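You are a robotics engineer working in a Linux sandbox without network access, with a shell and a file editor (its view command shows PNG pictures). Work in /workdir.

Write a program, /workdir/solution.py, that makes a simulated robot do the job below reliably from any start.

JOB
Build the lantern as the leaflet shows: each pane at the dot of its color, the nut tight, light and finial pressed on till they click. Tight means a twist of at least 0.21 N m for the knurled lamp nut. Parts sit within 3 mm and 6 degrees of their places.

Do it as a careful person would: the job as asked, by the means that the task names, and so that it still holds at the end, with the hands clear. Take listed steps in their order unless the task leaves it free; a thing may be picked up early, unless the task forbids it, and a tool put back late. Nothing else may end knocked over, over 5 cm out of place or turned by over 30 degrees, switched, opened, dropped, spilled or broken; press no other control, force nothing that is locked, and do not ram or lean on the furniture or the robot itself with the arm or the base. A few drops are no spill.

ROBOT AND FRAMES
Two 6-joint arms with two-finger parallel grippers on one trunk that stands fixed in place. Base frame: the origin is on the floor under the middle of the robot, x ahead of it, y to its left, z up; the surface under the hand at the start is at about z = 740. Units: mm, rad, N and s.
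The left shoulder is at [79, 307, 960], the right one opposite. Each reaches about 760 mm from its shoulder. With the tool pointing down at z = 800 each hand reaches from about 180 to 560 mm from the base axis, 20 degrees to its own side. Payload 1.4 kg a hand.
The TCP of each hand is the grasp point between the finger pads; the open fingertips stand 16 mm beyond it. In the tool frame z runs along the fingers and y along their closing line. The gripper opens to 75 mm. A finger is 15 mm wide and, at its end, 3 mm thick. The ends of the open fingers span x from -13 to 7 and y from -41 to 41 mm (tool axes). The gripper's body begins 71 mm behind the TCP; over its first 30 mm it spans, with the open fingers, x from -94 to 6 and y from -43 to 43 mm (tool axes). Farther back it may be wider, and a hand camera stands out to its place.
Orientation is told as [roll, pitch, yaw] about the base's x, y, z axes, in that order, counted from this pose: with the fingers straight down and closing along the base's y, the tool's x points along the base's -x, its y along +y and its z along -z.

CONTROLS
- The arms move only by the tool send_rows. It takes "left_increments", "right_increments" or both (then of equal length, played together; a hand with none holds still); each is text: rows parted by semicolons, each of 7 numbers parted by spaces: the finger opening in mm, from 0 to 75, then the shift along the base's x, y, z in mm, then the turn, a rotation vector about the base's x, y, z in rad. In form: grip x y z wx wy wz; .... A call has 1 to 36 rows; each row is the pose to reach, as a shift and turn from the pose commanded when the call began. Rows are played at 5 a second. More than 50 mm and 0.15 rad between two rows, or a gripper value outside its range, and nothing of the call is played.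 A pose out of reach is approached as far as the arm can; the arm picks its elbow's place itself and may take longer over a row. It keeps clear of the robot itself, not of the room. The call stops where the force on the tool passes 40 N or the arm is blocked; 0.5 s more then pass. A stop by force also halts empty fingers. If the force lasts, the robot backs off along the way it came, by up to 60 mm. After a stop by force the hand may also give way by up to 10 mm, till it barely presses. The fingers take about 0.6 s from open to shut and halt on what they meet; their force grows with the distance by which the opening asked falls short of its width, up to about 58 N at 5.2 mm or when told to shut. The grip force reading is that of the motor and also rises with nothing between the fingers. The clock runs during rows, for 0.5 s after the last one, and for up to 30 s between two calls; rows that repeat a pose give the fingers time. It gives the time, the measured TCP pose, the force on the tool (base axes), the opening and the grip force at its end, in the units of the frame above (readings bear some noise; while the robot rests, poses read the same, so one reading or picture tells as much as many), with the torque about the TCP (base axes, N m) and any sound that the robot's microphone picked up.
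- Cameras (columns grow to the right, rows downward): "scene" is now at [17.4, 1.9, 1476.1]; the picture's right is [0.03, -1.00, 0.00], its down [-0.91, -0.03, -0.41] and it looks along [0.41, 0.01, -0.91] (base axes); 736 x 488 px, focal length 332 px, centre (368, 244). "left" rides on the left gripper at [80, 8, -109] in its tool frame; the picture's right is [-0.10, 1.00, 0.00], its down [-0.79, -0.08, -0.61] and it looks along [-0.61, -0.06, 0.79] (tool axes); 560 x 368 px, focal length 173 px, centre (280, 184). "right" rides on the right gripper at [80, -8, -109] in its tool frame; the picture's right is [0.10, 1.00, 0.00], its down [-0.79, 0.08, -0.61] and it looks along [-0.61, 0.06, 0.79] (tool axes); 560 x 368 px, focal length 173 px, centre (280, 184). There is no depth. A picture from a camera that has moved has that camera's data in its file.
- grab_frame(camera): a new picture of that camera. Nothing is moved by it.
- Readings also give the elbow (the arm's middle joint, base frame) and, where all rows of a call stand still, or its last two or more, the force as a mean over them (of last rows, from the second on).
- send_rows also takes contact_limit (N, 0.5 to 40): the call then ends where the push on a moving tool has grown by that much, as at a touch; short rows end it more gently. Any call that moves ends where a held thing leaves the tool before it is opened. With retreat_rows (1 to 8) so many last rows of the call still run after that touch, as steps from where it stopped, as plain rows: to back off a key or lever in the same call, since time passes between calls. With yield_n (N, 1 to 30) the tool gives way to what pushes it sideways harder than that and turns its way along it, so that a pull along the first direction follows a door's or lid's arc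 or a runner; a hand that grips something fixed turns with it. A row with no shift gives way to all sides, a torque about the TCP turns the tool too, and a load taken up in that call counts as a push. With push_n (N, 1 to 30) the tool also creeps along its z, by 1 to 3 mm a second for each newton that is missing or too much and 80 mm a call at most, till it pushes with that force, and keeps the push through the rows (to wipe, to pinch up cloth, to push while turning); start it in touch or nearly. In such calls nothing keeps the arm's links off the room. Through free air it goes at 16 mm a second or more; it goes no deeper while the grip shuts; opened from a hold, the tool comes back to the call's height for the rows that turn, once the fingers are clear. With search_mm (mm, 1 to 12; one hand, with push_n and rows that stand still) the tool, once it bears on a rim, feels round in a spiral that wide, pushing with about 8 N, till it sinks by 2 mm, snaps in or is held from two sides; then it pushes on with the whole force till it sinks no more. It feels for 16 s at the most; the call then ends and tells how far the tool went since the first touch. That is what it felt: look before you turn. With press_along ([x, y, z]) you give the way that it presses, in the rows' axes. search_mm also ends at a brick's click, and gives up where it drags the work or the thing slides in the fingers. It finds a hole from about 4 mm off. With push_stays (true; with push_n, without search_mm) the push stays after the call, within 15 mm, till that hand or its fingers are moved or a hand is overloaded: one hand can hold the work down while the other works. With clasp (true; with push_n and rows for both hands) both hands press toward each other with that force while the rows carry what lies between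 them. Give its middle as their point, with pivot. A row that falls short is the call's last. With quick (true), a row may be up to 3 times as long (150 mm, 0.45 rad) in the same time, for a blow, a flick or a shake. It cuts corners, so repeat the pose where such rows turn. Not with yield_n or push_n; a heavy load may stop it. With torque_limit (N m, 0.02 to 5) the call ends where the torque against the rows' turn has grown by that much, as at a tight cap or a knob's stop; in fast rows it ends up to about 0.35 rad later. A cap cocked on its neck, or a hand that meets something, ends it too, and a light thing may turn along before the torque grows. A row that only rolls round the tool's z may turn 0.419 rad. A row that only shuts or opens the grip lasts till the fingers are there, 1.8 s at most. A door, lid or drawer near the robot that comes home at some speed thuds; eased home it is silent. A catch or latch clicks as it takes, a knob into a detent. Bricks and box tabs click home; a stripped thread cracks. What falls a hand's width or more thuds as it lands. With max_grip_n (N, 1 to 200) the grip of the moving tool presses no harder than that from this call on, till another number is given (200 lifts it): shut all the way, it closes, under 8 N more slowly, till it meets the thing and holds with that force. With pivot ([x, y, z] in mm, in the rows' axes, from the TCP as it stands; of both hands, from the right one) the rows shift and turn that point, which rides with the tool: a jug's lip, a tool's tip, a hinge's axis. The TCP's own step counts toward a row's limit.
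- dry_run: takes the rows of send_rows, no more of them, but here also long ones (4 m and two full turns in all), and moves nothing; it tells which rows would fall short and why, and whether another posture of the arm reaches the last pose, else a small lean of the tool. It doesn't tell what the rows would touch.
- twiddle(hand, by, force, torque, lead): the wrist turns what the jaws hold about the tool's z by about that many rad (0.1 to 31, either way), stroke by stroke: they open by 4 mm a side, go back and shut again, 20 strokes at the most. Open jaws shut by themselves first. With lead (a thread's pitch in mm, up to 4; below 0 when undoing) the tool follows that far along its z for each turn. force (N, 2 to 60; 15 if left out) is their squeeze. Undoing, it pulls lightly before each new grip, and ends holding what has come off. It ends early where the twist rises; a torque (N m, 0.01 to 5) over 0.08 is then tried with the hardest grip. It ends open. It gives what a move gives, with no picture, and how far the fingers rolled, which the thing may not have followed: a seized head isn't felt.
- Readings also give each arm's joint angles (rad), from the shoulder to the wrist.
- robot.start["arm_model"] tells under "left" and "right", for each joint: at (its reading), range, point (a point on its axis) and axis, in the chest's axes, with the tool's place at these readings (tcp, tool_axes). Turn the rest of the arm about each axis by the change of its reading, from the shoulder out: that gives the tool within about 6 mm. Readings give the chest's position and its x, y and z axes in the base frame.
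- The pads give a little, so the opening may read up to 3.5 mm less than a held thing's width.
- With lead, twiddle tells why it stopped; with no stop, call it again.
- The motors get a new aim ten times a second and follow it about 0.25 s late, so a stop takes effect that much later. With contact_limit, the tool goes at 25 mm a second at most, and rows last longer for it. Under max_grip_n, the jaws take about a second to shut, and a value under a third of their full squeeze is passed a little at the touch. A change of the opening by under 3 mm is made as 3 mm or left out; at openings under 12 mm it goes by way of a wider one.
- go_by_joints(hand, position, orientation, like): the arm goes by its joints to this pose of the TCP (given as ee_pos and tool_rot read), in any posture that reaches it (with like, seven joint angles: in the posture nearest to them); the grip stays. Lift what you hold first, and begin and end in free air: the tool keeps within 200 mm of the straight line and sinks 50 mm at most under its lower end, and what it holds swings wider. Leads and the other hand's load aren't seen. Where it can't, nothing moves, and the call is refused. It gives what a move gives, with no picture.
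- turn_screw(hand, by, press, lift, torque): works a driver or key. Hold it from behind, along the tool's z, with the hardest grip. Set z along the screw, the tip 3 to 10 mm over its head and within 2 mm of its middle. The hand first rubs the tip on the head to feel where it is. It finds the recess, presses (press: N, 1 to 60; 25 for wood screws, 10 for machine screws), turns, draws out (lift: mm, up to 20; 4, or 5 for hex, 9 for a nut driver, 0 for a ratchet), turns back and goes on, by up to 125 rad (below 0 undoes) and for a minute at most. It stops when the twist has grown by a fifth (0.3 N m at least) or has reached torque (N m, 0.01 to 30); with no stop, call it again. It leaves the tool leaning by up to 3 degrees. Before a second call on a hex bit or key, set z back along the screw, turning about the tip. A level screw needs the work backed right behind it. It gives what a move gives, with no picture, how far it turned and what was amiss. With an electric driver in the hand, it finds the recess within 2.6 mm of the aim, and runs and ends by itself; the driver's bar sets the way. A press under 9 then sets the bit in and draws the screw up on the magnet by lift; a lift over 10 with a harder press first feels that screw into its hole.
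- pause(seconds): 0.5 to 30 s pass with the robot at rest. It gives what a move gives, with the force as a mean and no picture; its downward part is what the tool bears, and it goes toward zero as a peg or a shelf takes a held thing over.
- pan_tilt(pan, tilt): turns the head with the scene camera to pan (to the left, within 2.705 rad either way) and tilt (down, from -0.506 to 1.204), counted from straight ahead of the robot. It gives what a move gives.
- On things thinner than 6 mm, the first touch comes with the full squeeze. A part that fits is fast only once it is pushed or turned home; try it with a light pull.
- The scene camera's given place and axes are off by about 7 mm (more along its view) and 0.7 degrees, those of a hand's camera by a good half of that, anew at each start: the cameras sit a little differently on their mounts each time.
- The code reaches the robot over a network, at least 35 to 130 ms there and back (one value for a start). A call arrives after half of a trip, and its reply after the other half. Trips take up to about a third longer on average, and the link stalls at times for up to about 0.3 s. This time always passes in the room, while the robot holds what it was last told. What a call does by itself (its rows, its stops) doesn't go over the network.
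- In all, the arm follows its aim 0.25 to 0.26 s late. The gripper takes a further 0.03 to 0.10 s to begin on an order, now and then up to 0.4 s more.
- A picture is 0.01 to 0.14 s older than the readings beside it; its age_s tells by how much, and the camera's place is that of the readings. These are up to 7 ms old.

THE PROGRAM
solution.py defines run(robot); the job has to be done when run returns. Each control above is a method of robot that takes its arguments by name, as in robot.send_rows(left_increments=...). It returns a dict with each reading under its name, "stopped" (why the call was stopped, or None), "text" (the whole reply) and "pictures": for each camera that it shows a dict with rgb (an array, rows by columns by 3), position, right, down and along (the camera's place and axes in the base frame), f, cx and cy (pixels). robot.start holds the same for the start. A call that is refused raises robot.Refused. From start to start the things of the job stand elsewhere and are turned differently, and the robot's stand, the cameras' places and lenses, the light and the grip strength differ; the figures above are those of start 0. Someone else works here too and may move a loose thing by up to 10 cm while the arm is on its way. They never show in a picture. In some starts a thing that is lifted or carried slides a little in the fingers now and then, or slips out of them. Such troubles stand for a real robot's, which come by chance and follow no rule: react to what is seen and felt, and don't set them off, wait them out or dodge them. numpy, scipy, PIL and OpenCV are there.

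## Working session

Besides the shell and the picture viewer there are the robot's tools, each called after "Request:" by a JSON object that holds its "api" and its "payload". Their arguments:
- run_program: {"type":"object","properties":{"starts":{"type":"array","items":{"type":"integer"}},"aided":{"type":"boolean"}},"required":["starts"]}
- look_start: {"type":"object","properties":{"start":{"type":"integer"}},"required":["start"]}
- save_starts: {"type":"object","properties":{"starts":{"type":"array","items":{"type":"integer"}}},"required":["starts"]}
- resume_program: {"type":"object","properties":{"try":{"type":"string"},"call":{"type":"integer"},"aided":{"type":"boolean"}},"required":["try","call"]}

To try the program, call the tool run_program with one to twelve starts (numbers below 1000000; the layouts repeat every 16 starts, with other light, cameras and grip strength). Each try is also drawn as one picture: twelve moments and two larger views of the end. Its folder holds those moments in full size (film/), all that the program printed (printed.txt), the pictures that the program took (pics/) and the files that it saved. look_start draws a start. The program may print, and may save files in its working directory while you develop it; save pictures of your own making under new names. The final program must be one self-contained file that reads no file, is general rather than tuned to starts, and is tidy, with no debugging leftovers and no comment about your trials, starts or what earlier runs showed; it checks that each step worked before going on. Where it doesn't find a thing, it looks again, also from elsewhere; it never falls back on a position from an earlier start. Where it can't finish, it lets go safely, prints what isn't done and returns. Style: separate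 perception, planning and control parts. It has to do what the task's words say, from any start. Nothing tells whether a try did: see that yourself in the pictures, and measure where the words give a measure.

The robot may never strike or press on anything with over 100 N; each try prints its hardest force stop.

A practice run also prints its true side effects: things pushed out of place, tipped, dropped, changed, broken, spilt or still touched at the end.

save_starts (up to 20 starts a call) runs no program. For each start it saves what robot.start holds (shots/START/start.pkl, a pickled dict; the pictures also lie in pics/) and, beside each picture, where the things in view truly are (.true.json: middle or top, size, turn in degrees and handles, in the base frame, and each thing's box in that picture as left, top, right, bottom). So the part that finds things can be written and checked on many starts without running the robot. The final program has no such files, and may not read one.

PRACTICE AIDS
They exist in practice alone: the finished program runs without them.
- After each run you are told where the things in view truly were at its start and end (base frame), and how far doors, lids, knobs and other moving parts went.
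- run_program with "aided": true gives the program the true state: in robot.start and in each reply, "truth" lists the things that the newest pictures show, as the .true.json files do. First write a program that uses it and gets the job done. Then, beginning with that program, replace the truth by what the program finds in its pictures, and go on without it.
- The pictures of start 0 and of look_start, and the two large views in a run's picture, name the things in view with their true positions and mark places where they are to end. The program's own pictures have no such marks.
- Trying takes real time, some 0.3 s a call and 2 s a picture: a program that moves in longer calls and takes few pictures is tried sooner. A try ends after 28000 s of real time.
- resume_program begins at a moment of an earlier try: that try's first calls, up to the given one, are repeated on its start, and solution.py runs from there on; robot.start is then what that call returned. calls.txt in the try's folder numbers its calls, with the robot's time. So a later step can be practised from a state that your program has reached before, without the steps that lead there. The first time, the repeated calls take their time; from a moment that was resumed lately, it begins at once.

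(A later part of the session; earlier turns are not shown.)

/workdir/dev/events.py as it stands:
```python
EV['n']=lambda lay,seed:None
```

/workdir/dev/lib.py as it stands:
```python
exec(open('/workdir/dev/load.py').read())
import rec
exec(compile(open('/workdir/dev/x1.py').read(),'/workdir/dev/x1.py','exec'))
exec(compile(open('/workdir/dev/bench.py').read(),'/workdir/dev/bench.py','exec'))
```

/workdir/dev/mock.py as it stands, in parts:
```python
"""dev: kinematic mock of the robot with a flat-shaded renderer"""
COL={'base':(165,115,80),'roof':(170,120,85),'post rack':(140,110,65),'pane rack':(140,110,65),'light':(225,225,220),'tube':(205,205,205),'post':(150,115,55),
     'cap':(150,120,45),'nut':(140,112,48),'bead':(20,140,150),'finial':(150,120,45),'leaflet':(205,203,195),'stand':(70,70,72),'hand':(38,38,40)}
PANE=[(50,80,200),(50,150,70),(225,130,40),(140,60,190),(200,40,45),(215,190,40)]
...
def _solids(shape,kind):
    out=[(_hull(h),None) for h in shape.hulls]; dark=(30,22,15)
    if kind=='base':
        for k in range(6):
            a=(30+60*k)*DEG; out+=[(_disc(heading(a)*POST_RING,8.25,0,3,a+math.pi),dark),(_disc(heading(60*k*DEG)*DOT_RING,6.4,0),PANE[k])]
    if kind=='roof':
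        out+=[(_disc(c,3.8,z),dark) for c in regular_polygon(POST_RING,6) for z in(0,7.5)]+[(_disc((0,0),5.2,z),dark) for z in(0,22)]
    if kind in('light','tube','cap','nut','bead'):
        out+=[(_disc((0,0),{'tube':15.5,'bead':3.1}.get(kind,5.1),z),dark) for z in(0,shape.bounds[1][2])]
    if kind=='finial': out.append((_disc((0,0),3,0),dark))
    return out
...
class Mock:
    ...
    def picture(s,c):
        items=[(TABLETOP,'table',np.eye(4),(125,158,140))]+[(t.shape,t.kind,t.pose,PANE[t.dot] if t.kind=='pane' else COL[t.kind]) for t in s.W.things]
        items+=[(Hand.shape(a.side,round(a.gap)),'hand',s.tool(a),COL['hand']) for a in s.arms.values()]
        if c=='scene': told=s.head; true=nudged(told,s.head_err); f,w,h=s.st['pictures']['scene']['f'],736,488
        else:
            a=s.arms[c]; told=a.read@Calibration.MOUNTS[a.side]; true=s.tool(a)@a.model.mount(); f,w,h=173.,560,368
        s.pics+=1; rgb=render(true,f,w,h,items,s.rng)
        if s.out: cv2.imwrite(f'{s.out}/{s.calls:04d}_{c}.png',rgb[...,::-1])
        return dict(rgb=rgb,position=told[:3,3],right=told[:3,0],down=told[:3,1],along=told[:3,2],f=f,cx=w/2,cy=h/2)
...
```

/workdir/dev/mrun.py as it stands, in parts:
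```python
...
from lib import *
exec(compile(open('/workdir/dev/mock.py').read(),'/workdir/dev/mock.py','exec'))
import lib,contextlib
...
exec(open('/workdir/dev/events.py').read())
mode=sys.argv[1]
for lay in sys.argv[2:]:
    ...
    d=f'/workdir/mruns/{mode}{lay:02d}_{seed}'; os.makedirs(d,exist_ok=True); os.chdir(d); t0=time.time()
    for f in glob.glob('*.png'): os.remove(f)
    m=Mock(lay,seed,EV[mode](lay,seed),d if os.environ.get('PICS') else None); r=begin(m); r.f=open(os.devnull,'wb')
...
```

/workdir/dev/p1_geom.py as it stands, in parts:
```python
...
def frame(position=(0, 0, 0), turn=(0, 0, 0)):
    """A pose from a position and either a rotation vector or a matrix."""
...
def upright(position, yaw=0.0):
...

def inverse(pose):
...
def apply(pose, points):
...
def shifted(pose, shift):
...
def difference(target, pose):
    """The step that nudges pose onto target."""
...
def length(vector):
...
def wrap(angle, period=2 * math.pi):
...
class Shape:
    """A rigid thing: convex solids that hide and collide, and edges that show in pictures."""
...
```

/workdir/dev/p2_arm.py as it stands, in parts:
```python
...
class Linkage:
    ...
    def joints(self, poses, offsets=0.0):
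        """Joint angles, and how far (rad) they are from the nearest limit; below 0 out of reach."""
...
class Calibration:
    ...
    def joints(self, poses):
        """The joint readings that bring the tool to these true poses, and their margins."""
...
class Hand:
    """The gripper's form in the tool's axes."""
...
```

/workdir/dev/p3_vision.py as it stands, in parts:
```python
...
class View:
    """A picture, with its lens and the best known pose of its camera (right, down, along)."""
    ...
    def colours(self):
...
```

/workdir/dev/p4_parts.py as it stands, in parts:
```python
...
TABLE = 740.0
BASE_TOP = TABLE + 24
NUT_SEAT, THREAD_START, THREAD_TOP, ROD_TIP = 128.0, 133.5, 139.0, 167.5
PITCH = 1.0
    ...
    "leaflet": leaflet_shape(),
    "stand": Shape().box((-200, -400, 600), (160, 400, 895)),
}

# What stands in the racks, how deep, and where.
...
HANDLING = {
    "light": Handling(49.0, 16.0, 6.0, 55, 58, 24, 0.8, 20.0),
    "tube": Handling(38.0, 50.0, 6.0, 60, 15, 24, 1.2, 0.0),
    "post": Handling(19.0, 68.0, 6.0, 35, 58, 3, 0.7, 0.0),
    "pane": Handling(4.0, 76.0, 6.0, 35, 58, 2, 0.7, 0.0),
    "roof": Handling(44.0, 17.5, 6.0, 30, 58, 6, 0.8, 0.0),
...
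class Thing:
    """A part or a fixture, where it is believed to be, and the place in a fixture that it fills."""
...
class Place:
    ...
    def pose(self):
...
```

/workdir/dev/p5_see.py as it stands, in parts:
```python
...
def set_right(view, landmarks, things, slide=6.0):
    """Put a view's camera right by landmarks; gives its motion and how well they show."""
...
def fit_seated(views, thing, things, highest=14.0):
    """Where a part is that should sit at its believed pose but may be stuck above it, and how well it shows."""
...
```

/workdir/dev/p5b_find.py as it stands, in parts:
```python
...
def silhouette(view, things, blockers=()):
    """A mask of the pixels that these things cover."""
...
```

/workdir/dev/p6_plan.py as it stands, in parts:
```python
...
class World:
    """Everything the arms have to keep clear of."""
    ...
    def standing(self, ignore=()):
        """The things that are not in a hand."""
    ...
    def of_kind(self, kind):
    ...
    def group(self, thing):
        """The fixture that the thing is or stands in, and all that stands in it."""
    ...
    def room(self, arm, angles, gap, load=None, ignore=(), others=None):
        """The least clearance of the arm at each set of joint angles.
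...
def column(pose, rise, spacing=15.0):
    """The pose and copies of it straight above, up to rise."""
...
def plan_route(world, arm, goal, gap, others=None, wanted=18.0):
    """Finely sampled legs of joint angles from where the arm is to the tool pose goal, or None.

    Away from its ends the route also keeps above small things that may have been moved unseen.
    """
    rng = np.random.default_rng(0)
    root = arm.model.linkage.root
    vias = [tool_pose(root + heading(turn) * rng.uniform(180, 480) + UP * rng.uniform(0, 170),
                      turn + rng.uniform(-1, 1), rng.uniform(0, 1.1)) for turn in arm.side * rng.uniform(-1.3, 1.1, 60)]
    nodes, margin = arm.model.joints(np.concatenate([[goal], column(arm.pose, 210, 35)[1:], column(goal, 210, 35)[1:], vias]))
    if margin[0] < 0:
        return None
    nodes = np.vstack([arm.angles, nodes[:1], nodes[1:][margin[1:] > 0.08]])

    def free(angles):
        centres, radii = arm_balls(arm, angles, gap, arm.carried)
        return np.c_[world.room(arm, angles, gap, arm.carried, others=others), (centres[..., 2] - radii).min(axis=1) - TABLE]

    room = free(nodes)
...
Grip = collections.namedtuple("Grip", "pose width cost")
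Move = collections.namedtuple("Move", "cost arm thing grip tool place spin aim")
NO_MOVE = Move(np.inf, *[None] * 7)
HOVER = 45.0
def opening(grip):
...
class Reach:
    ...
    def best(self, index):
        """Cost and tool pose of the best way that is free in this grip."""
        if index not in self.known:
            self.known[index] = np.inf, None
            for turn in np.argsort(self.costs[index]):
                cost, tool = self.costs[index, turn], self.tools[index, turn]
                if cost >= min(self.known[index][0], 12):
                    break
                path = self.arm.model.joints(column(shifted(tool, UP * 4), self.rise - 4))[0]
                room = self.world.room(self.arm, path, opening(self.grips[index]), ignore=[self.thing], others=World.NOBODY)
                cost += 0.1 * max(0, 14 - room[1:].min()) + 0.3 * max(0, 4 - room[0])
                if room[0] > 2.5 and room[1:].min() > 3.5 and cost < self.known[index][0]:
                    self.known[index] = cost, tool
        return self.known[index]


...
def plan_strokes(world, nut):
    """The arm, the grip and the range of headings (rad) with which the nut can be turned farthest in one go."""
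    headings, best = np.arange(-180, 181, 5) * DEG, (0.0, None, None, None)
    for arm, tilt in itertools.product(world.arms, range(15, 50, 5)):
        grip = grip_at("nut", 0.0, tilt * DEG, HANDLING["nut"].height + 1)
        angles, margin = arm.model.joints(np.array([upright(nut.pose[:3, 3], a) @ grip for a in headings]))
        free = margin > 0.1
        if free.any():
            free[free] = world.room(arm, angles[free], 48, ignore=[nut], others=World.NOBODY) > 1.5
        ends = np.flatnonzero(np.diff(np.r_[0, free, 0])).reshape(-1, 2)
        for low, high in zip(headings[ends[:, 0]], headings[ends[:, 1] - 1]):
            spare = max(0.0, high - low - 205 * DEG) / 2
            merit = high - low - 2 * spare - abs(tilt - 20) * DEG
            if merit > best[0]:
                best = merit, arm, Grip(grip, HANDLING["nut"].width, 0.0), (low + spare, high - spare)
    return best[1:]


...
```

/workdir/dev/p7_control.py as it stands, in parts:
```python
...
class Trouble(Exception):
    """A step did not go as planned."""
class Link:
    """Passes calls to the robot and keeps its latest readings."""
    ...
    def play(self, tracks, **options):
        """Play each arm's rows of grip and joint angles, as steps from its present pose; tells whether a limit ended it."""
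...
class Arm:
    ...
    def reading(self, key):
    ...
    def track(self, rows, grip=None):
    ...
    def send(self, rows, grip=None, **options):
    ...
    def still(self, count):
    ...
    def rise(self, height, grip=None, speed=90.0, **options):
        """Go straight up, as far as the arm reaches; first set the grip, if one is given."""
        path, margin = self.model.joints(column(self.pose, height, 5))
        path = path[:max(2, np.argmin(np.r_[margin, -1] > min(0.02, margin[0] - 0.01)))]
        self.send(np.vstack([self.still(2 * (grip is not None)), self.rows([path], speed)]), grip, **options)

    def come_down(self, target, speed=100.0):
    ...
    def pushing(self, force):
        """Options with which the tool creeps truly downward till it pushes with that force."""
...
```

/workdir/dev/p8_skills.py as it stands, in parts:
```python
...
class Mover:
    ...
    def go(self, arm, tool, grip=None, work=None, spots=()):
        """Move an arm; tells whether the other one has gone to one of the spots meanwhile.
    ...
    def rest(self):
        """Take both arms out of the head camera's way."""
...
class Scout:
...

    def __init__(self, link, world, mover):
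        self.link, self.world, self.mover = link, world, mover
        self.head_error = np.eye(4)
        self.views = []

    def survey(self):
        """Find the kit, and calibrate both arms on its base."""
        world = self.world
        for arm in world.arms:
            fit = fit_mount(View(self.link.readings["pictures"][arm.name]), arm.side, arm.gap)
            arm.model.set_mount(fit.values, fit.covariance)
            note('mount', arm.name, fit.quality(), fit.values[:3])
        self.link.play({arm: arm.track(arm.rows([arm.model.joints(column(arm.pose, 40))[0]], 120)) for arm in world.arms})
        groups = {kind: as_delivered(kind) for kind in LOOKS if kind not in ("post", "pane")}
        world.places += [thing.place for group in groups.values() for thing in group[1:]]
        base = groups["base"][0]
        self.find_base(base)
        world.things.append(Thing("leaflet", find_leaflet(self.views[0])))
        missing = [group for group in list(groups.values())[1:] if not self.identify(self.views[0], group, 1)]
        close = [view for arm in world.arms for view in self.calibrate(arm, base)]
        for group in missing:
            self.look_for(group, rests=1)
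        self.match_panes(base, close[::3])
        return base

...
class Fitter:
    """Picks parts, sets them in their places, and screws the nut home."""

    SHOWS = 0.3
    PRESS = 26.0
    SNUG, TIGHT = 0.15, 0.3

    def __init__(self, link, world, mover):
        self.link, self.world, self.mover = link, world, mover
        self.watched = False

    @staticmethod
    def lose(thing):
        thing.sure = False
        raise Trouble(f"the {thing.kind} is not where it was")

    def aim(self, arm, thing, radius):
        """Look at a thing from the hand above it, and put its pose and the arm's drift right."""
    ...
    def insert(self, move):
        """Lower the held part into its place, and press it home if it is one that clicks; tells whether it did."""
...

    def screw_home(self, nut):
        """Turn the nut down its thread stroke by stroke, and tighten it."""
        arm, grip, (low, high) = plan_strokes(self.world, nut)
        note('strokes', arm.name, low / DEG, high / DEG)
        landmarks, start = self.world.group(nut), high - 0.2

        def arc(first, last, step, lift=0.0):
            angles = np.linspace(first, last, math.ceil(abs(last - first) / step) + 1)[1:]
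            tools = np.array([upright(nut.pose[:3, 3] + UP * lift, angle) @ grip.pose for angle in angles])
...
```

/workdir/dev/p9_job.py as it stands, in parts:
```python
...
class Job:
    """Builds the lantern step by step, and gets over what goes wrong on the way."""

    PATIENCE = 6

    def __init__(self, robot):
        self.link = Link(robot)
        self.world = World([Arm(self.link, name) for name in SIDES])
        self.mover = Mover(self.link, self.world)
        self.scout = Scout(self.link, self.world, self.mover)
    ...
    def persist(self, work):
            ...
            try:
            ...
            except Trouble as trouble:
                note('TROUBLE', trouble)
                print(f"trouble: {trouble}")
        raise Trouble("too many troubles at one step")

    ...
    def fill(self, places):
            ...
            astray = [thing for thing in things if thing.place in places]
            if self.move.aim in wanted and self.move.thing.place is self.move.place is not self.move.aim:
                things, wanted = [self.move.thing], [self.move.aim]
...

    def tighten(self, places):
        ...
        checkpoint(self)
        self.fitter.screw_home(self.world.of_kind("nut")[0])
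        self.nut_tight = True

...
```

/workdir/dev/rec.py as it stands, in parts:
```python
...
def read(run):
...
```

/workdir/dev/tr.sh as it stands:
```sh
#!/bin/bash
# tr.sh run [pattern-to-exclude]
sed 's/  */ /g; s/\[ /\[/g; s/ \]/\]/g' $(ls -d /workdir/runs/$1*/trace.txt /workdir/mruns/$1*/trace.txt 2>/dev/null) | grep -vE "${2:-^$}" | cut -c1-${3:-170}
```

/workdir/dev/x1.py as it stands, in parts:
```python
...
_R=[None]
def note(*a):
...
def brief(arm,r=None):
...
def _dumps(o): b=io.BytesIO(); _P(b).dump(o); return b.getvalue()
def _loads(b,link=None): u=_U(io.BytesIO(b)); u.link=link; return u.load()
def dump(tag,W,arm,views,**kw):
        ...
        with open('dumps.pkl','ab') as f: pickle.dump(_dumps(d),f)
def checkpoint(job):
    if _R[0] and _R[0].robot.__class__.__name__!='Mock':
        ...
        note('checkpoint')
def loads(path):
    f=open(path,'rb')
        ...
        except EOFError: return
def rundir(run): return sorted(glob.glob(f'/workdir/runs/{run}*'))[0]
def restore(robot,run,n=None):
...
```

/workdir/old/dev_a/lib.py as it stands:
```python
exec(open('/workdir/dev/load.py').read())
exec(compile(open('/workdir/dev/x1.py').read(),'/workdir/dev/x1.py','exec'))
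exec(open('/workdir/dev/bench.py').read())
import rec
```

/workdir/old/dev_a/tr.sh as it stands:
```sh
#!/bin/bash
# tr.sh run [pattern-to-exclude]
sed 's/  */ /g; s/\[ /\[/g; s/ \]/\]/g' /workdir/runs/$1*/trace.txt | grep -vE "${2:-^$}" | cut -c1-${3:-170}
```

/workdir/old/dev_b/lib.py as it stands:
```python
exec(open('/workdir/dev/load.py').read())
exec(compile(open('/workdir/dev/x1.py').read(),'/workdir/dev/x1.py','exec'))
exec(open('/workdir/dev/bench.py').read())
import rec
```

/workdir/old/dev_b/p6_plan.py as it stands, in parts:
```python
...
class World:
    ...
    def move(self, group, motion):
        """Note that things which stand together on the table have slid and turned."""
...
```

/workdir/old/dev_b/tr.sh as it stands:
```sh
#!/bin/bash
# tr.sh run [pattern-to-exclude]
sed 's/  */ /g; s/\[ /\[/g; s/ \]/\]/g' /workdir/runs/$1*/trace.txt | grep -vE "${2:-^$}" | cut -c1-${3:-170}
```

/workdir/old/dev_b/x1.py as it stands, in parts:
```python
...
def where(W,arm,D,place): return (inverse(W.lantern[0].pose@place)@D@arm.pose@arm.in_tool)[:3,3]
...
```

```bash
cd /workdir; (timeout 570 python dev/mrun.py n 1 2 3 4 5 6 7 > tmp/o1.txt 2>&1 &  timeout 570 python dev/mrun.py n 8 9 10 11 12 13 14 15 > tmp/o2.txt 2>&1; wait); cat tmp/o1.txt tmp/o2.txt | cut -c1-600
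```

```text
1 missing ['bead', 'finial'] tq 0.00 clock 688 cpu 32 calls 381 pics 166 problems 8 ['collision right -3.4 thing 13 [442.  20. 847.]', 'out of reach right -0.04', 'out of reach right -0.04', 'out of reach right -0.04', 'out of reach right -0.04', 'out of reach right -0.17'] wall 51 ['trouble: there is no free way for the right arm', 'trouble: there is no free way for the right arm', 'trouble: there is no free way for the right arm', 'trouble: there is no free way for the right arm', 'trouble: an arm was held up: out of reach', 'trouble: an arm was held up: out of reach', 'stopped: too many tro
2 missing [] tq 0.31 clock 953 cpu 36 calls 500 pics 212 problems 2 ['collision right -2.4 thing 12 [481.  13. 848.]', 'collision right -2.3 thing 0 [481.  13. 846.]'] wall 60 ['the lantern is built']
3 missing ['light', 'tube', 'post', 'post', 'post', 'post', 'post', 'post', 'pane', 'pane', 'pane', 'pane', 'pane', 'pane', 'roof', 'cap', 'nut', 'bead', 'finial'] tq 0.00 clock 4 cpu 0 calls 2 pics 3 problems 3 ['out of reach left -0.06', 'out of reach left -0.06', 'out of reach left -0.04'] wall 0 ['stopped: an arm was held up: out of reach', 'trouble: an arm was held up: out of reach', 'not done: everything']
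4 missing ['light', 'tube', 'post', 'post', 'post', 'post', 'post', 'post', 'pane', 'pane', 'pane', 'pane', 'pane', 'pane', 'roof', 'cap', 'nut', 'bead', 'finial'] tq 0.00 clock 4 cpu 0 calls 2 pics 3 problems 5 ['out of reach left -0.07', 'out of reach right -0.05', 'out of reach left -0.07', 'out of reach right -0.05', 'out of reach left -0.04'] wall 0 ['stopped: an arm was held up: out of reach', 'trouble: an arm was held up: out of reach', 'not done: everything']
5 missing ['bead', 'finial'] tq 0.00 clock 709 cpu 39 calls 393 pics 170 problems 10 ['collision right -3.3 thing 12 [472.  16. 848.]', 'collision right -3.3 thing 0 [472.  16. 847.]', 'out of reach left -0.1', 'out of reach left -0.1', 'out of reach left -0.12', 'out of reach left -0.12'] wall 60 ['trouble: there is no free way for the left arm', 'trouble: there is no free way for the left arm', 'trouble: there is no free way for the left arm', 'trouble: there is no free way for the left arm', 'trouble: an arm was held up: out of reach', 'trouble: an arm was held up: out of reach', 'stopped: 
6 missing ['light', 'tube', 'post', 'post', 'post', 'post', 'post', 'post', 'pane', 'pane', 'pane', 'pane', 'pane', 'pane', 'roof', 'cap', 'nut', 'bead', 'finial'] tq 0.00 clock 4 cpu 1 calls 2 pics 3 problems 3 ['out of reach right -0.11', 'out of reach right -0.11', 'out of reach right -0.08'] wall 1 ['stopped: an arm was held up: out of reach', 'trouble: an arm was held up: out of reach', 'not done: everything']
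7 missing ['light', 'tube', 'post', 'post', 'post', 'post', 'post', 'post', 'pane', 'pane', 'pane', 'pane', 'pane', 'pane', 'roof', 'cap', 'nut', 'bead', 'finial'] tq 0.00 clock 4 cpu 1 calls 2 pics 3 problems 3 ['out of reach right -0.06', 'out of reach right -0.06', 'out of reach right -0.04'] wall 1 ['stopped: an arm was held up: out of reach', 'trouble: an arm was held up: out of reach', 'not done: everything']
8 missing ['light', 'tube', 'post', 'post', 'post', 'post', 'post', 'post', 'pane', 'pane', 'pane', 'pane', 'pane', 'pane', 'roof', 'cap', 'nut', 'bead', 'finial'] tq 0.00 clock 129 cpu 8 calls 73 pics 38 problems 0 [] wall 11 ['stopped: the light is nowhere to be seen', 'not done: everything']
9 missing ['bead', 'finial'] tq 0.00 clock 658 cpu 30 calls 370 pics 160 problems 11 ['collision right -1.6 thing 2 [411. -43. 796.]', 'collision right -2.1 thing 12 [439.  14. 848.]', 'collision right -2.1 thing 0 [439.  14. 847.]', 'out of reach right -0.05', 'out of reach right -0.05', 'out of reach right -0.05'] wall 47 ['trouble: there is no free way for the right arm', 'trouble: there is no free way for the right arm', 'trouble: there is no free way for the right arm', 'trouble: there is no free way for the right arm', 'trouble: an arm was held up: out of reach', 'trouble: an arm was hel
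10 missing ['light', 'tube', 'post', 'post', 'post', 'post', 'post', 'post', 'pane', 'pane', 'pane', 'pane', 'pane', 'pane', 'roof', 'cap', 'nut', 'bead', 'finial'] tq 0.00 clock 132 cpu 8 calls 71 pics 37 problems 0 [] wall 11 ['stopped: the tube is nowhere to be seen', 'not done: everything']
11 missing ['light', 'tube', 'post', 'post', 'post', 'post', 'post', 'post', 'pane', 'pane', 'pane', 'pane', 'pane', 'pane', 'roof', 'cap', 'nut', 'bead', 'finial'] tq 0.00 clock 4 cpu 0 calls 2 pics 3 problems 6 ['out of reach left -0.04', 'out of reach left -0.12', 'out of reach left -0.12', 'out of reach left -0.11', 'out of reach left -0.07', 'out of reach left -0.03'] wall 0 ['stopped: an arm was held up: out of reach', 'trouble: an arm was held up: out of reach', 'not done: everything']
12 missing ['light', 'tube', 'post', 'post', 'post', 'post', 'post', 'post', 'pane', 'pane', 'pane', 'pane', 'pane', 'pane', 'roof', 'cap', 'nut', 'bead', 'finial'] tq 0.00 clock 5 cpu 0 calls 2 pics 3 problems 3 ['out of reach left -0.06', 'out of reach left -0.06', 'out of reach left -0.05'] wall 0 ['stopped: an arm was held up: out of reach', 'trouble: an arm was held up: out of reach', 'not done: everything']
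13 missing ['light', 'tube', 'post', 'post', 'post', 'post', 'post', 'post', 'pane', 'pane', 'pane', 'pane', 'pane', 'pane', 'roof', 'cap', 'nut', 'bead', 'finial'] tq 0.00 clock 5 cpu 0 calls 2 pics 3 problems 2 ['out of reach left -0.04', 'out of reach left -0.04'] wall 0 ['stopped: an arm was held up: out of reach', 'not done: everything']
14 missing ['light', 'tube', 'post', 'post', 'post', 'post', 'post', 'post', 'pane', 'pane', 'pane', 'pane', 'pane', 'pane', 'roof', 'cap', 'nut', 'bead', 'finial'] tq 0.00 clock 4 cpu 0 calls 2 pics 3 problems 3 ['out of reach right -0.11', 'out of reach right -0.11', 'out of reach right -0.08'] wall 0 ['stopped: an arm was held up: out of reach', 'trouble: an arm was held up: out of reach', 'not done: everything']
15 missing ['light', 'tube', 'post', 'post', 'post', 'post', 'post', 'post', 'pane', 'pane', 'pane', 'pane', 'pane', 'pane', 'roof', 'cap', 'nut', 'bead', 'finial'] tq 0.00 clock 4 cpu 0 calls 2 pics 3 problems 5 ['out of reach right -0.05', 'out of reach right -0.14', 'out of reach right -0.14', 'out of reach right -0.12', 'out of reach right -0.06'] wall 0 ['stopped: an arm was held up: out of reach', 'trouble: an arm was held up: out of reach', 'not done: everything']
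```

```bash
cd /workdir; cat > tmp/e1.py <<'E'
import sys,json; sys.path.insert(0,'/workdir/dev')
from lib import *
O=pickle.load(open('tmp/layouts.pkl','rb'))
for s in (0,2,3,5,6,7,8,14,15):
    v=View(pickle.load(open(f'shots/{s}/start.pkl','rb'))['pictures']['scene']); out=[]
    for k in ('light','tube','nut','bead','roof'):
        m=cv2.erode(silhouette(v,[Thing(k,O[s][k])]),np.ones((3,3),np.uint8))>0
        out.append((k,np.median(v.rgb[m],axis=0).round(),np.median(v.colours.tints[m],axis=0).round(2)))
    print(s,np.median(v.rgb[v.colours.bare&(v.colours.table>0)],axis=0),*[' '.join(map(str,o)) for o in out])
E
python tmp/e1.py; dev/tr.sh n01 'settle|fit|cal |measure' 150 | tail -22; dev/tr.sh n10 'settle|fit|cal |measure' 150 | tail -52
```

```text
0 [130. 150. 136.] light [199. 200. 189.] [0.13 0.04] tube [42. 42. 43.] [0.12 0.09] nut [115.  96.  47.] [ 0.3 -0.5] bead [ 32. 113. 118.] [-0.83  0.13] roof [138. 102.  73.] [ 0.42 -0.21]
2 [126. 148. 138.] light [196. 199. 195.] [0.13 0.05] tube [103. 107. 106.] [0.13 0.05] nut [186. 159.  85.] [ 0.3  -0.53] bead [ 46. 135. 142.] [-0.84  0.12] roof [132.  97.  70.] [ 0.44 -0.23]
3 [114. 137. 130.] light [168. 173. 170.] [0.14 0.04] tube [79. 83. 81.] [0.13 0.05] nut [100.  87.  46.] [ 0.3  -0.47] bead [ 51. 134. 144.] [-0.75  0.12] roof [122.  90.  64.] [ 0.46 -0.25]
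5 [124. 135. 118.] light [174. 166. 152.] [0.14 0.04] tube [115. 108.  95.] [0.13 0.05] nut [157. 123.  60.] [ 0.3  -0.51] bead [ 38. 125. 123.] [-0.96  0.13] roof [145.  98.  64.] [ 0.45 -0.26]
6 [112. 131. 122.] light [187. 189. 185.] [0.14 0.04] tube [104. 109. 106.] [0.12 0.05] nut [109.  94.  52.] [ 0.29 -0.45] bead [ 47. 140. 147.] [-0.87  0.12] roof [123.  91.  67.] [ 0.44 -0.23]
7 [122. 141. 127.] light [196. 195. 184.] [0.14 0.04] tube [108. 111. 105.] [0.12 0.05] nut [133. 110.  56.] [ 0.31 -0.48] bead [ 52. 152. 155.] [-0.86  0.12] roof [137.  97.  68.] [ 0.44 -0.24]
8 [115. 133. 121.] light [174. 172. 162.] [0.14 0.04] tube [82. 84. 78.] [0.13 0.05] nut [130. 108.  56.] [ 0.31 -0.48] bead [ 46. 130. 134.] [-0.82  0.12] roof [135.  96.  66.] [ 0.45 -0.25]
14 [122. 137. 123.] light [182. 177. 167.] [0.14 0.04] tube [103. 102.  97.] [0.13 0.06] nut [100.  80.  38.] [ 0.3 -0.5] bead [ 68. 140. 139.] [-0.56  0.12] roof [128.  89.  59.] [ 0.45 -0.26]
15 [114. 139. 126.] light [179. 187. 178.] [0.14 0.04] tube [118. 125. 116.] [0.13 0.05] nut [100.  87.  44.] [ 0.3 -0.5] bead [ 47. 154. 157.] [-0.92  0.12] roof [146. 113.  81.] [ 0.43 -0.22]
[364] go [('right', 2, 23)]
[371] align [0.2 -0.37 -0.46] [0.14 0.11 -0.02]
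[372] sank [0.07 0.04 -0.14] F [0. 0. 6.] T [0 0 0] gap 26.5/0 
[375] seat nut False 2 0.71 [0.02 0.09 -0.01 0. 0. -0.]
[375] strokes right -60.0 130.0
[375] TROUBLE there is no free way for the right arm
[376] strokes right -60.0 130.0
[376] TROUBLE there is no free way for the right arm
[377] strokes right -60.0 130.0
[377] TROUBLE there is no free way for the right arm
[378] strokes right -60.0 130.0
[378] TROUBLE there is no free way for the right arm
[379] MOCK out of reach right -0.04
[379] MOCK out of reach right -0.04
[379] TROUBLE an arm was held up: out of reach
[380] MOCK out of reach right -0.04
[380] MOCK out of reach right -0.04
[380] MOCK out of reach right -0.17
[380] MOCK out of reach right -0.17
[380] TROUBLE an arm was held up: out of reach
[380] go [('left', 1, 19), ('right', 1, 14)]
[381] MOCK out of reach right -0.07
[4] search nut [0.3, 0.12] [204.55 -146.3 740.]
[4] search bead [0.56] [266.93 -450.03 740.]
[4] search finial [0.57, 0.36, 0.23, 0.17] [253.96 -376.34 748.]
[4] go [('left', 1, 15)]
[6] go [('left', 1, 10)]
[8] go [('left', 1, 17)]
[10] go [('left', 1, 11)]
[12] go [('left', 1, 10)]
[14] go [('left', 1, 10)]
[16] go [('left', 1, 7)]
[18] go [('left', 1, 12)]
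[20] go [('left', 1, 12)]
[22] go [('left', 1, 7)]
[24] go [('left', 1, 16), ('right', 1, 12)]
[26] go [('right', 1, 10)]
[28] go [('right', 1, 18)]
[30] go [('right', 1, 11)]
[32] go [('right', 1, 10)]
[34] go [('right', 1, 10)]
[36] go [('right', 1, 7)]
[38] go [('right', 1, 21)]
[40] go [('right', 1, 7)]
[42] search tube [] 
[42] go [('right', 1, 13)]
[44] search tube [] 
[44] go [('left', 1, 22)]
[46] search tube [] 
[46] go [('right', 2, 24)]
[48] search tube [] 
[48] go [('right', 2, 14)]
[50] search tube [] 
[50] go [('right', 2, 15)]
[52] search tube [] 
[52] go [('right', 2, 19)]
[54] search tube [] 
[54] go [('right', 2, 20)]
[56] search tube [] 
[56] go [('right', 2, 9)]
[58] search tube [] 
[58] go [('left', 2, 17)]
[60] search tube [] 
[60] go [('left', 1, 17), ('right', 3, 22)]
[62] search tube [] 
[62] go [('right', 3, 32)]
[64] search tube [] 
[64] go [('right', 2, 8)]
[66] search tube [] 
[66] go [('left', 1, 12)]
[68] search tube [0.17, 0.14, 0.12, 0.11] [194.12 -132.88 740.]
[68] go [('right', 2, 18)]
[70] search tube [] 
[70] go [('left', 1, 12), ('right', 1, 15)]
```

```bash
cd /workdir; python - <<'E'
import re
def sub(f,a,b,n=1):
    s=open(f).read(); assert s.count(a)>=1,(f,a); open(f,'w').write(s.replace(a,b) if n==0 else s.replace(a,b,n))
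sub('dev/mock.py','(125,158,140)','(122,141,127)')
sub('dev/mock.py',"'light':(225,225,220),'tube':(205,205,205)","'light':(196,195,184),'tube':(166,168,160)")
sub('dev/mock.py',"'leaflet':(205,203,195)","'leaflet':(200,199,188)")
sub('dev/mock.py',"dark=(30,22,15)","dark=(60,61,58) if kind in('light','tube') else (30,22,15)")
sub('dev/p7_control.py','''        path = path[:max(2, np.argmin(np.r_[margin, -1] > min(0.02, margin[0] - 0.01)))]
''','''        path = np.vstack([path[:1], path[:np.argmin(np.r_[margin, -1] > min(0.02, margin[0] - 0.005))]])
''')
sub('dev/p6_plan.py','''    nodes, margin = arm.model.joints(np.concatenate([[goal], column(arm.pose, 210, 35)[1:], column(goal, 210, 35)[1:], vias]))
''','''    for end in (arm.pose, goal):
        vias += [*column(end, 210, 35)[1:], *(end @ frame(-UP * back) for back in (30, 60, 100))]
    nodes, margin = arm.model.joints(np.array([goal] + vias))
''')
sub('dev/p6_plan.py','''                room = self.world.room(self.arm, path, opening(self.grips[index]), ignore=[self.thing], others=World.NOBODY)
''','''                room = np.min([self.world.room(self.arm, path, gap, ignore=[self.thing], others=World.NOBODY)
                               for gap in (self.grips[index].width, opening(self.grips[index]))], axis=0)
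''')
sub('dev/p6_plan.py','''    """The arm, the grip and the range of headings (rad) with which the nut can be turned farthest in one go."""
    headings, best = np.arange(-180, 181, 5) * DEG, (0.0, None, None, None)
''','''    """How the nut can be turned farthest in one go, or None."""
    headings, best = np.arange(-180, 181, 5) * DEG, (0.0, None)
''')
sub('dev/p6_plan.py','''        angles, margin = arm.model.joints(np.array([upright(nut.pose[:3, 3], a) @ grip for a in headings]))
        free = margin > 0.1
''','''        tools = np.array([upright(nut.pose[:3, 3], a) @ grip for a in headings])
        angles, margin = arm.model.joints(tools)
        free, above = margin > 0.1, arm.model.joints(frame(UP * HOVER) @ tools)[1]
''')
sub('dev/p6_plan.py','''            if merit > best[0]:
                best = merit, arm, Grip(grip, HANDLING["nut"].width, 0.0), (low + spare, high - spare)
    return best[1:]
''','''            doors = np.where((headings >= low) & (headings <= high), above, -1)
            if merit > best[0] and doors.max() > 0.08:
                best = merit, Strokes(arm, grip, low + spare, high - spare, headings[doors.argmax()])
    return best[1]
''')
sub('dev/p6_plan.py','''NO_MOVE = Move(''','''Strokes = collections.namedtuple("Strokes", "arm grip low high door")
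NO_MOVE = Move(''')
s=open('dev/p8_skills.py').read()
s=s[:s.index('    def screw_home(self, nut):')].rstrip()+'''


class Screwer:
    """Turns the nut down its thread stroke by stroke, and tightens it. Headings are those of the tool about the rod."""

    GAP = 48.0
    SNUG, TIGHT = 0.15, 0.3

    def __init__(self, world, mover, nut):
        self.world, self.mover, self.nut = world, mover, nut
        self.strokes = plan_strokes(world, nut)
        if self.strokes is None:
            raise Trouble("no hand can turn the nut")
        self.arm, self.start, self.heading = self.strokes.arm, self.strokes.high - 0.2, self.strokes.door
        self.bias = np.zeros(3)
        note('strokes', self.arm.name, np.array(self.strokes[2:]) / DEG)

    def tool_at(self, angle, lift=0.0):
        return inverse(self.arm.drift) @ upright(self.nut.pose[:3, 3] + UP * lift, angle) @ self.strokes.grip

    def arc(self, first, last, step, lift=0.0):
        count = max(1, math.ceil(abs(last - first) / step))
        return np.array([self.tool_at(angle, lift) for angle in np.linspace(first, last, count + 1)[1:]])

    def swing(self, tools, bias=0.0):
        """Open the fingers and go quickly round the rod."""
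        tools[:, :3, 3] += np.linspace(0, 2, len(tools)).clip(0, 1)[:, None] * bias
        rows = self.arm.model.joints(tools)[0]
        self.arm.send(np.vstack([self.arm.still(1), rows, rows[-1]]), self.GAP, quick=True)

    def look(self):
        """Put the arm's drift and the nut's height right."""
        arm, nut, things = self.arm, self.nut, self.world.standing()
        view, landmarks = arm.picture(), self.world.group(nut)
        view.pose = arm.drift @ view.pose
        dump('screw', self.world, arm, [view], landmarks=landmarks)
        motion, quality = set_right(view, landmarks, things)
        if quality < Fitter.SHOWS:
            Fitter.lose(landmarks[0])
        arm.drift = motion @ arm.drift
        nut.pose = shifted(nut.pose, UP * 0.5 * (fit_seated([view], nut, things, 1.1)[0] - nut.pose)[2, 3])
        note('  look', quality, 'nut', nut.pose[2, 3] - BASE_TOP, 'drift', difference(arm.drift @ arm.pose, arm.pose))

    def wind_up(self):
        """Go a little past the start of the stroke and come forward to it, till the nut is seen between the pads."""
        high = self.strokes.high
        for attempt in range(4):
            learning = attempt == 0 and self.heading < self.start - 2
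            self.swing(np.concatenate([self.arc(self.heading, high, 0.36, 3.0), [self.tool_at(high, 3.0)],
                                       self.arc(high, self.start, 0.07)]), self.bias * learning)
            self.heading = self.start
            self.look()
            miss = apply(self.tool_at(self.start), Hand.PINCH) - apply(self.arm.pose, Hand.PINCH)
            note('  swung', miss)
            self.bias += 0.8 * miss * learning
            if length(miss[:2]) < 2 and abs(miss[2]) < 1.3:
                break

    def stroke(self, snug):
        """Grip the nut and turn it, pressing a little; tells whether the twist ended it."""
        arm, tool = self.arm, self.arm.pose
        before = arm.reading("ft_torque")
        rows = arm.model.joints(self.arc(self.start, self.strokes.low, 0.06 if snug else 0.14))[0][:32]
        stopped = arm.send(np.vstack([arm.still(1), rows]), 0, max_grip_n=58, **arm.pushing(8 if snug else 3),
                           torque_limit=self.TIGHT if snug else self.SNUG)
        self.heading += wrap(difference(arm.pose, tool)[5] + 2) - 2
        note('stroke', snug, stopped, (self.start - self.heading) / DEG, before, brief(arm))
        if arm.gap < HANDLING["nut"].width - 5:
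            Fitter.lose(self.nut)
        return stopped

    def screw_home(self):
        arm, nut, door = self.arm, self.nut, self.strokes.door
        arm.drift = np.eye(4)
        sweep = self.arc(self.strokes.low - 0.1, self.strokes.high, 0.4)
        self.mover.go(arm, self.tool_at(door, HOVER), self.GAP, np.concatenate([sweep, [self.tool_at(door, HOVER)]]))
        self.look()
        arm.come_down(self.tool_at(door, 3.0))
        seat, snug, tight, run = BASE_TOP + NUT_SEAT, False, False, 0.0
        while not tight and run < THREAD_START - NUT_SEAT + 4 * PITCH:
            self.wind_up()
            stopped = self.stroke(snug)
            advance = PITCH * (self.start - self.heading) / (2 * math.pi)
            run += max(advance, 0.2)
            nut.pose[2, 3] = max(seat, nut.pose[2, 3] - advance)
            tight = snug and stopped and nut.pose[2, 3] < seat + 1.5
            snug = stopped or (snug and nut.pose[2, 3] < seat + 0.5)
        self.swing(self.arc(self.heading, door, 0.36, 3.0))
        arm.rise(HOVER)
        if not tight:
            raise Trouble("the nut does not come tight")
'''
s=s.replace('''    SNUG, TIGHT = 0.15, 0.3

    def __init__(self, link, world, mover):
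        self.link, self.world, self.mover = link, world, mover
        self.watched''','''
    def __init__(self, link, world, mover):
        self.link, self.world, self.mover = link, world, mover
        self.watched''').replace("Picks parts, sets them in their places, and screws the nut home.","Picks parts and sets them in their places.")
s=s.replace('''        self.link.play({arm: arm.track(arm.rows([arm.model.joints(column(arm.pose, 40))[0]], 120)) for arm in world.arms})
''','''        world.things.append(Thing("unseen", np.eye(4)))
        self.mover.rest()
        world.things.pop()
''')
open('dev/p8_skills.py','w').write(s)
sub('dev/p9_job.py','''        self.fitter.screw_home(self.world.of_kind("nut")[0])
''','''        screwer = Screwer(self.world, self.mover, self.world.of_kind("nut")[0])
        self.move = NO_MOVE._replace(arm=screwer.arm)
        screwer.screw_home()
''')
sub('dev/p9_job.py',"if self.move.aim in wanted and","if self.move.aim in wanted and")
sub('dev/p4_parts.py','''    "stand": Shape().box((-200, -400, 600), (160, 400, 895)),
''','''    "stand": Shape().box((-200, -400, 600), (160, 400, 895)),
    "unseen": Shape().box((160, -800, TABLE), (900, 800, BASE_TOP + ROD_TIP)),
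''')
E
cat > dev/mall.sh <<'E'
#!/bin/bash
# mall.sh mode layouts...
cd /workdir; m=$1; shift
printf '%s\n' "$@" | timeout 575 xargs -P 2 -n 1 python dev/mrun.py $m 2>&1 | sort -n | cut -c1-${W:-500}
E
chmod +x dev/mall.sh; dev/mall.sh n 1 3 4 5 6 7 8 9 10 11 12 13 14 15
```

```text
1 missing [] tq 0.30 clock 924 cpu 49 calls 476 pics 203 problems 1 ['collision left -1.3 thing 0 [ 338. -172.  765.]'] wall 79 ['the lantern is built']
3 missing [] tq 0.31 clock 937 cpu 47 calls 491 pics 209 problems 0 [] wall 72 ['the lantern is built']
4 missing [] tq 0.31 clock 1035 cpu 56 calls 537 pics 226 problems 0 [] wall 88 ['the lantern is built']
5 missing [] tq 0.31 clock 970 cpu 54 calls 499 pics 209 problems 1 ['collision left -1.8 thing 5 [ 268. -254.  760.]'] wall 83 ['the lantern is built']
6 missing ['pane', 'pane', 'pane', 'pane', 'pane', 'pane', 'roof', 'cap', 'nut', 'bead', 'finial'] tq 0.00 clock 360 cpu 25 calls 205 pics 90 problems 1 ['collision left -1.2 thing 2 [414.  10. 795.]'] wall 35 ['trouble: no hand can bring a pane to its place', 'trouble: no hand can bring a pane to its place', 'trouble: no hand can bring a pane to its place', 'trouble: no hand can bring a pane to its place', 'trouble: no hand can bring a pane to its place', 'trouble: no hand can bring a pane to i
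7 missing ['pane', 'pane', 'pane', 'pane', 'pane', 'pane', 'roof', 'cap', 'nut', 'bead', 'finial'] tq 0.00 clock 384 cpu 38 calls 208 pics 90 problems 0 [] wall 52 ['trouble: no hand can bring a pane to its place', 'trouble: no hand can bring a pane to its place', 'trouble: no hand can bring a pane to its place', 'trouble: no hand can bring a pane to its place', 'trouble: no hand can bring a pane to its place', 'trouble: no hand can bring a pane to its place', 'stopped: too many troubles at one 
8 missing [] tq 0.31 clock 951 cpu 59 calls 486 pics 206 problems 0 [] wall 94 ['the lantern is built']
9 missing [] tq 0.30 clock 936 cpu 55 calls 485 pics 203 problems 0 [] wall 88 ['the lantern is built']
10 missing ['light', 'tube', 'post', 'post', 'post', 'post', 'post', 'post', 'pane', 'pane', 'pane', 'pane', 'pane', 'pane', 'roof', 'cap', 'nut', 'bead', 'finial'] tq 0.00 clock 132 cpu 11 calls 70 pics 37 problems 0 [] wall 16 ['stopped: the cap is nowhere to be seen', 'not done: everything']
11 missing ['post', 'post', 'post', 'post', 'post', 'pane', 'pane', 'pane', 'pane', 'pane', 'pane', 'roof', 'cap', 'nut', 'bead', 'finial'] tq 0.00 clock 369 cpu 52 calls 207 pics 90 problems 1 ['collision right -1.5 thing 0 [460. 108. 795.]'] wall 63 ['trouble: there is no free way for the left arm', 'trouble: there is no free way for the left arm', 'trouble: there is no free way for the left arm', 'trouble: there is no free way for the left arm', 'trouble: there is no free way for the left arm
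12 missing ['post', 'pane', 'pane', 'pane', 'pane', 'pane', 'pane', 'roof', 'cap', 'nut', 'bead', 'finial'] tq 0.00 clock 355 cpu 45 calls 180 pics 80 problems 0 [] wall 57 ['trouble: no hand can bring a post to its place', 'trouble: no hand can bring a post to its place', 'trouble: no hand can bring a post to its place', 'trouble: no hand can bring a post to its place', 'trouble: no hand can bring a post to its place', 'trouble: no hand can bring a post to its place', 'stopped: too many trouble
13 missing [] tq 0.31 clock 910 cpu 48 calls 472 pics 199 problems 0 [] wall 76 ['the lantern is built']
14 missing [] tq 0.31 clock 942 cpu 59 calls 484 pics 207 problems 2 ['collision right -1.3 thing 0 [411.  51. 796.]', 'collision right -1.1 thing 5 [ 315. -370.  756.]'] wall 93 ['the lantern is built']
15 missing [] tq 0.30 clock 952 cpu 63 calls 489 pics 208 problems 0 [] wall 94 ['trouble: there is no free way for the left arm', 'the lantern is built']
```

```bash
cd /workdir; for l in 06 11 12 15; do echo == $l; dev/tr.sh n$l 'settle|fit|cal |measure|aim|own|align|shut|sank|seat|search|look|swung|stroke|press' 130 | grep -A12 -B4 -m1 TROUBLE; done; grep -h MOVE mruns/n0[3458]*/trace.txt | grep -E "pane|stage" | sed 's/  */ /g' | cut -c1-130 | head -40
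```

```text
== 06
[165] go [('left', 2, 19)]
[178] MOVE post left 0.02 tilt 35.0 from [559.37 206.74 763.3] to [349.26 -17.76 764.] clock 305.3
[178] go [('left', 3, 16)]
[185] go [('right', 2, 8), ('left', 2, 24)]
[199] TROUBLE no hand can bring a pane to its place
[200] TROUBLE no hand can bring a pane to its place
[201] TROUBLE no hand can bring a pane to its place
[202] TROUBLE no hand can bring a pane to its place
[203] TROUBLE no hand can bring a pane to its place
[204] TROUBLE no hand can bring a pane to its place
[204] go [('left', 1, 14), ('right', 1, 17)]
== 11
[86] go [('left', 1, 17)]
[93] go [('right', 2, 8), ('left', 3, 30)]
[103] MOVE post left 0.46 tilt 35.0 from [482.47 352.02 763.3] to [454.22 36.07 764.] clock 180.1
[103] go [('left', 2, 25)]
[110] TROUBLE there is no free way for the left arm
[111] go [('right', 2, 15), ('left', 1, 9)]
[121] MOVE post left 0.46 tilt 35.0 from [482.47 351.31 763.3] to [454.22 36.07 764.] clock 214.2
[121] go [('left', 1, 8)]
[128] TROUBLE there is no free way for the left arm
[129] go [('left', 1, 9)]
[139] MOVE post left 0.46 tilt 35.0 from [482.48 351.3 763.3] to [454.22 36.07 764.] clock 244.3
[139] go [('left', 1, 8)]
[146] TROUBLE there is no free way for the left arm
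[147] go [('left', 1, 9)]
[157] MOVE post left 0.46 tilt 35.0 from [482.56 351.3 763.3] to [454.22 36.07 764.] clock 274.7
[157] go [('left', 1, 8)]
[164] TROUBLE there is no free way for the left arm
== 12
[144] go [('right', 3, 13), ('left', 3, 22)]
[156] MOVE post left 1.0 tilt 45.0 from [565.88 128.53 763.3] to [343.78 -112.26 764.] clock 287.2
[156] go [('left', 2, 26)]
[163] go [('right', 2, 12), ('left', 4, 33)]
[174] TROUBLE no hand can bring a post to its place
[175] TROUBLE no hand can bring a post to its place
[176] TROUBLE no hand can bring a post to its place
[177] TROUBLE no hand can bring a post to its place
[178] TROUBLE no hand can bring a post to its place
[179] TROUBLE no hand can bring a post to its place
[179] go [('left', 1, 18), ('right', 1, 15)]
== 15
[142] go [('left', 2, 19)]
[149] go [('right', 2, 12), ('left', 2, 19)]
[159] MOVE post left 0.37 tilt 35.0 from [517.79 252.85 763.3] to [356.34 -69.45 764.] clock 281.5
[159] go [('left', 2, 25)]
[166] TROUBLE there is no free way for the left arm
[167] go [('right', 2, 22), ('left', 1, 12)]
[178] MOVE post left 0.01 tilt 35.0 from [469.59 253.45 763.3] to [356.34 -69.45 764.] clock 319.2
[178] go [('right', 2, 25), ('left', 2, 19)]
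[185] go [('right', 1, 17), ('left', 3, 25)]
[197] MOVE post left 0.04 tilt 35.0 from [516.67 205.15 763.3] to [415. 32.49 764.] clock 353.0
[197] go [('left', 3, 20)]
[204] go [('right', 3, 18), ('left', 2, 22)]
[215] MOVE pane right 3.24 tilt 25.0 from [495.26 -330.3 746.] to [356.39 -35.53 764.] stage clock 382.6
[215] go [('right', 3, 31)]
[222] go [('left', 2, 9), ('right', 2, 25)]
[234] MOVE pane left 1.02 tilt 25.0 from [356.19 -35.77 764.] to [444.34 15.55 764.] clock 423.5
[234] go [('right', 2, 19), ('left', 1, 18)]
[193] MOVE pane right 4.27 tilt 25.0 from [ 551.66 -256.49 746. ] to [357.98 71.24 764. ] stage clock 336.2
[211] MOVE pane left 2.04 tilt 25.0 from [357.48 71.14 764. ] to [475.24 72.82 764. ] clock 371.0
[231] MOVE pane right 3.28 tilt 25.0 from [ 528.4 -192.48 746. ] to [357.94 71.29 764. ] stage clock 409.4
[251] MOVE pane left 1.08 tilt 25.0 from [357.69 71.24 764. ] to [445.31 123.45 764. ] clock 447.5
[270] MOVE pane right 2.2 tilt 30.0 from [ 540.1 -224.42 746. ] to [388.03 20.73 764. ] clock 484.6
[288] MOVE pane right 1.26 tilt 30.0 from [ 505.08 -128.61 746. ] to [386.63 122.59 764. ] clock 519.4
[309] MOVE pane right 0.72 tilt 25.0 from [ 563.5 -288.3 746. ] to [357.8 71.24 764. ] clock 559.3
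[328] MOVE pane right 0.61 tilt 25.0 from [ 516.71 -160.6 746. ] to [446.63 21.49 764. ] clock 595.4
[194] MOVE pane right 4.46 tilt 30.0 from [ 512.49 -105.36 746. ] to [359.05 119.69 764. ] stage clock 329.7
[213] MOVE pane left 1.9 tilt 25.0 from [358.49 119.69 764. ] to [476.25 121.87 764. ] clock 368.3
[232] MOVE pane right 3.59 tilt 30.0 from [ 515.02 -173.29 746. ] to [358.86 119.61 764. ] stage clock 404.8
[257] MOVE pane left 1.07 tilt 25.0 from [358.53 119.62 764. ] to [445.89 172.27 764. ] clock 449.9
[275] MOVE pane right 3.79 tilt 30.0 from [ 516.23 -207.2 746. ] to [358.85 119.66 764. ] stage clock 484.4
[296] MOVE pane left 1.28 tilt 25.0 from [358.45 119.69 764. ] to [386.93 171.24 764. ] clock 524.8
[316] MOVE pane right 3.59 tilt 30.0 from [ 513.81 -139.21 746. ] to [358.84 119.6 764. ] stage clock 565.0
[336] MOVE pane left 1.07 tilt 25.0 from [358.51 119.72 764. ] to [388.88 69.27 764. ] clock 605.2
[355] MOVE pane right 1.19 tilt 30.0 from [510.18 -37.34 746. ] to [448.03 70.3 764. ] clock 642.6
[375] MOVE pane right 1.04 tilt 30.0 from [511.42 -71.46 746. ] to [358.91 119.61 764. ] clock 681.4
[193] MOVE pane right 4.72 tilt 25.0 from [ 513.5 -156.56 746. ] to [353.45 19.17 764. ] stage clock 335.2
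[212] MOVE pane left 2.5 tilt 30.0 from [353.7 19.33 764. ] to [471.47 18.06 764. ] clock 373.8
[230] MOVE pane right 3.27 tilt 25.0 from [ 520.92 -291.75 746. ] to [353.81 19.21 764. ] stage clock 409.5
[249] MOVE pane left 1.06 tilt 25.0 from [353.74 19.29 764. ] to [442.61 69.35 764. ] clock 446.0
[267] MOVE pane right 1.41 tilt 25.0 from [ 517.49 -223.43 746. ] to [382.61 -31.78 764. ] clock 481.8
[289] MOVE pane right 0.71 tilt 25.0 from [ 515.69 -189.68 746. ] to [353.74 19.47 764. ] clock 524.1
[310] MOVE pane right 0.62 tilt 25.0 from [ 522.69 -325.6 746. ] to [383.73 70.06 764. ] clock 563.9
[329] MOVE pane right 0.61 tilt 25.0 from [ 519.3 -257.26 746. ] to [441.55 -32.38 764. ] clock 600.9
[192] MOVE pane right 3.28 tilt 25.0 from [ 439.22 -209.66 746. ] to [354.12 57.62 764. ] stage clock 338.6
[212] MOVE pane left 1.07 tilt 25.0 from [353.99 57.55 764. ] to [443.21 106.98 764. ] clock 378.3
[231] MOVE pane right 4.06 tilt 25.0 from [ 437.71 -174.4 746. ] to [353.9 57.74 764. ] stage clock 415.8
[250] MOVE pane left 1.85 tilt 25.0 from [353.93 57.58 764. ] to [471.69 55.5 764. ] clock 455.2
[269] MOVE pane right 1.83 tilt 25.0 from [ 438.06 -242.57 746. ] to [382.45 6.09 764. ] clock 491.5
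[288] MOVE pane right 0.94 tilt 30.0 from [ 438.12 -276.23 746. ] to [384.25 108.16 764. ] clock 526.9
[307] MOVE pane right 0.72 tilt 25.0 from [ 437.57 -140.03 746. ] to [353.91 57.82 764. ] clock 563.4
[326] MOVE pane right 0.61 tilt 25.0 from [ 438.38 -310.76 746. ] to [441.42 5.09 764. ] clock 600.2
```

```bash
cd /workdir; python - <<'E'
def sub(f,a,b,n=1):
    s=open(f).read(); assert s.count(a)>=1,(f,a); open(f,'w').write(s.replace(a,b) if n==0 else s.replace(a,b,n))
sub('dev/p9_job.py',"                note('TROUBLE', trouble)\n","                note('TROUBLE', trouble)\n                checkpoint(self, 'trouble')\n")
s=open('dev/x1.py').read()
a=s.index('def checkpoint'); b=s.index('def loads')
s=s[:a]+'''def checkpoint(job,why=''):
    if _R[0]:
        rd={k:v for k,v in job.link.readings.items() if k!='pictures'}
        with open('cks.pkl','ab') as f: pickle.dump((_R[0].n,_dumps(job),rd,why),f)
        if _R[0].robot.__class__.__name__!='Mock': note('checkpoint')
'''+s[b:s.index('def rundir')]+'''def rundir(run): return sorted(glob.glob(f'/workdir/runs/{run}*')+glob.glob(f'/workdir/mruns/{run}*'))[0]
def restore(robot,run,n=None):
    C=list(loads(rundir(run)+'/cks.pkl')); c=[c for c in C if c[0]==n or c[3]==n][0]
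    if robot is None: robot=type('R',(),dict(start=c[2]))
    job=_loads(c[1],Link(robot)); job.scout.views=[]; return job
'''
open('dev/x1.py','w').write(s)
sub('dev/mrun.py',"glob.glob('*.png')","glob.glob('*.png')+glob.glob('*.pkl')")
sub('dev/p9_job.py',"PATIENCE = 6","PATIENCE = 6")
E
sed -i 's/^mode=sys.argv\[1\]/mode=sys.argv[1]; Job.PATIENCE=int(os.environ.get("PAT",Job.PATIENCE))/' dev/mrun.py
PAT=1 W=200 dev/mall.sh n 6 7 11 12 15 10
```

```text
6 missing ['pane', 'pane', 'pane', 'pane', 'pane', 'pane', 'roof', 'cap', 'nut', 'bead', 'finial'] tq 0.00 clock 350 cpu 28 calls 200 pics 90 problems 1 ['collision left -1.2 thing 2 [414.  10. 795.]'
7 missing ['pane', 'pane', 'pane', 'pane', 'pane', 'pane', 'roof', 'cap', 'nut', 'bead', 'finial'] tq 0.00 clock 362 cpu 29 calls 203 pics 90 problems 0 [] wall 41 ['trouble: no hand can bring a pane 
10 missing ['light', 'tube', 'post', 'post', 'post', 'post', 'post', 'post', 'pane', 'pane', 'pane', 'pane', 'pane', 'pane', 'roof', 'cap', 'nut', 'bead', 'finial'] tq 0.00 clock 129 cpu 9 calls 70 pi
11 missing ['post', 'post', 'post', 'post', 'post', 'pane', 'pane', 'pane', 'pane', 'pane', 'pane', 'roof', 'cap', 'nut', 'bead', 'finial'] tq 0.00 clock 212 cpu 17 calls 114 pics 50 problems 1 ['coll
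12 missing ['post', 'pane', 'pane', 'pane', 'pane', 'pane', 'pane', 'roof', 'cap', 'nut', 'bead', 'finial'] tq 0.00 clock 324 cpu 27 calls 175 pics 80 problems 0 [] wall 37 ['trouble: no hand can brin
15 missing ['post', 'post', 'pane', 'pane', 'pane', 'pane', 'pane', 'pane', 'roof', 'cap', 'nut', 'bead', 'finial'] tq 0.00 clock 311 cpu 24 calls 170 pics 76 problems 0 [] wall 33 ['trouble: there is
```

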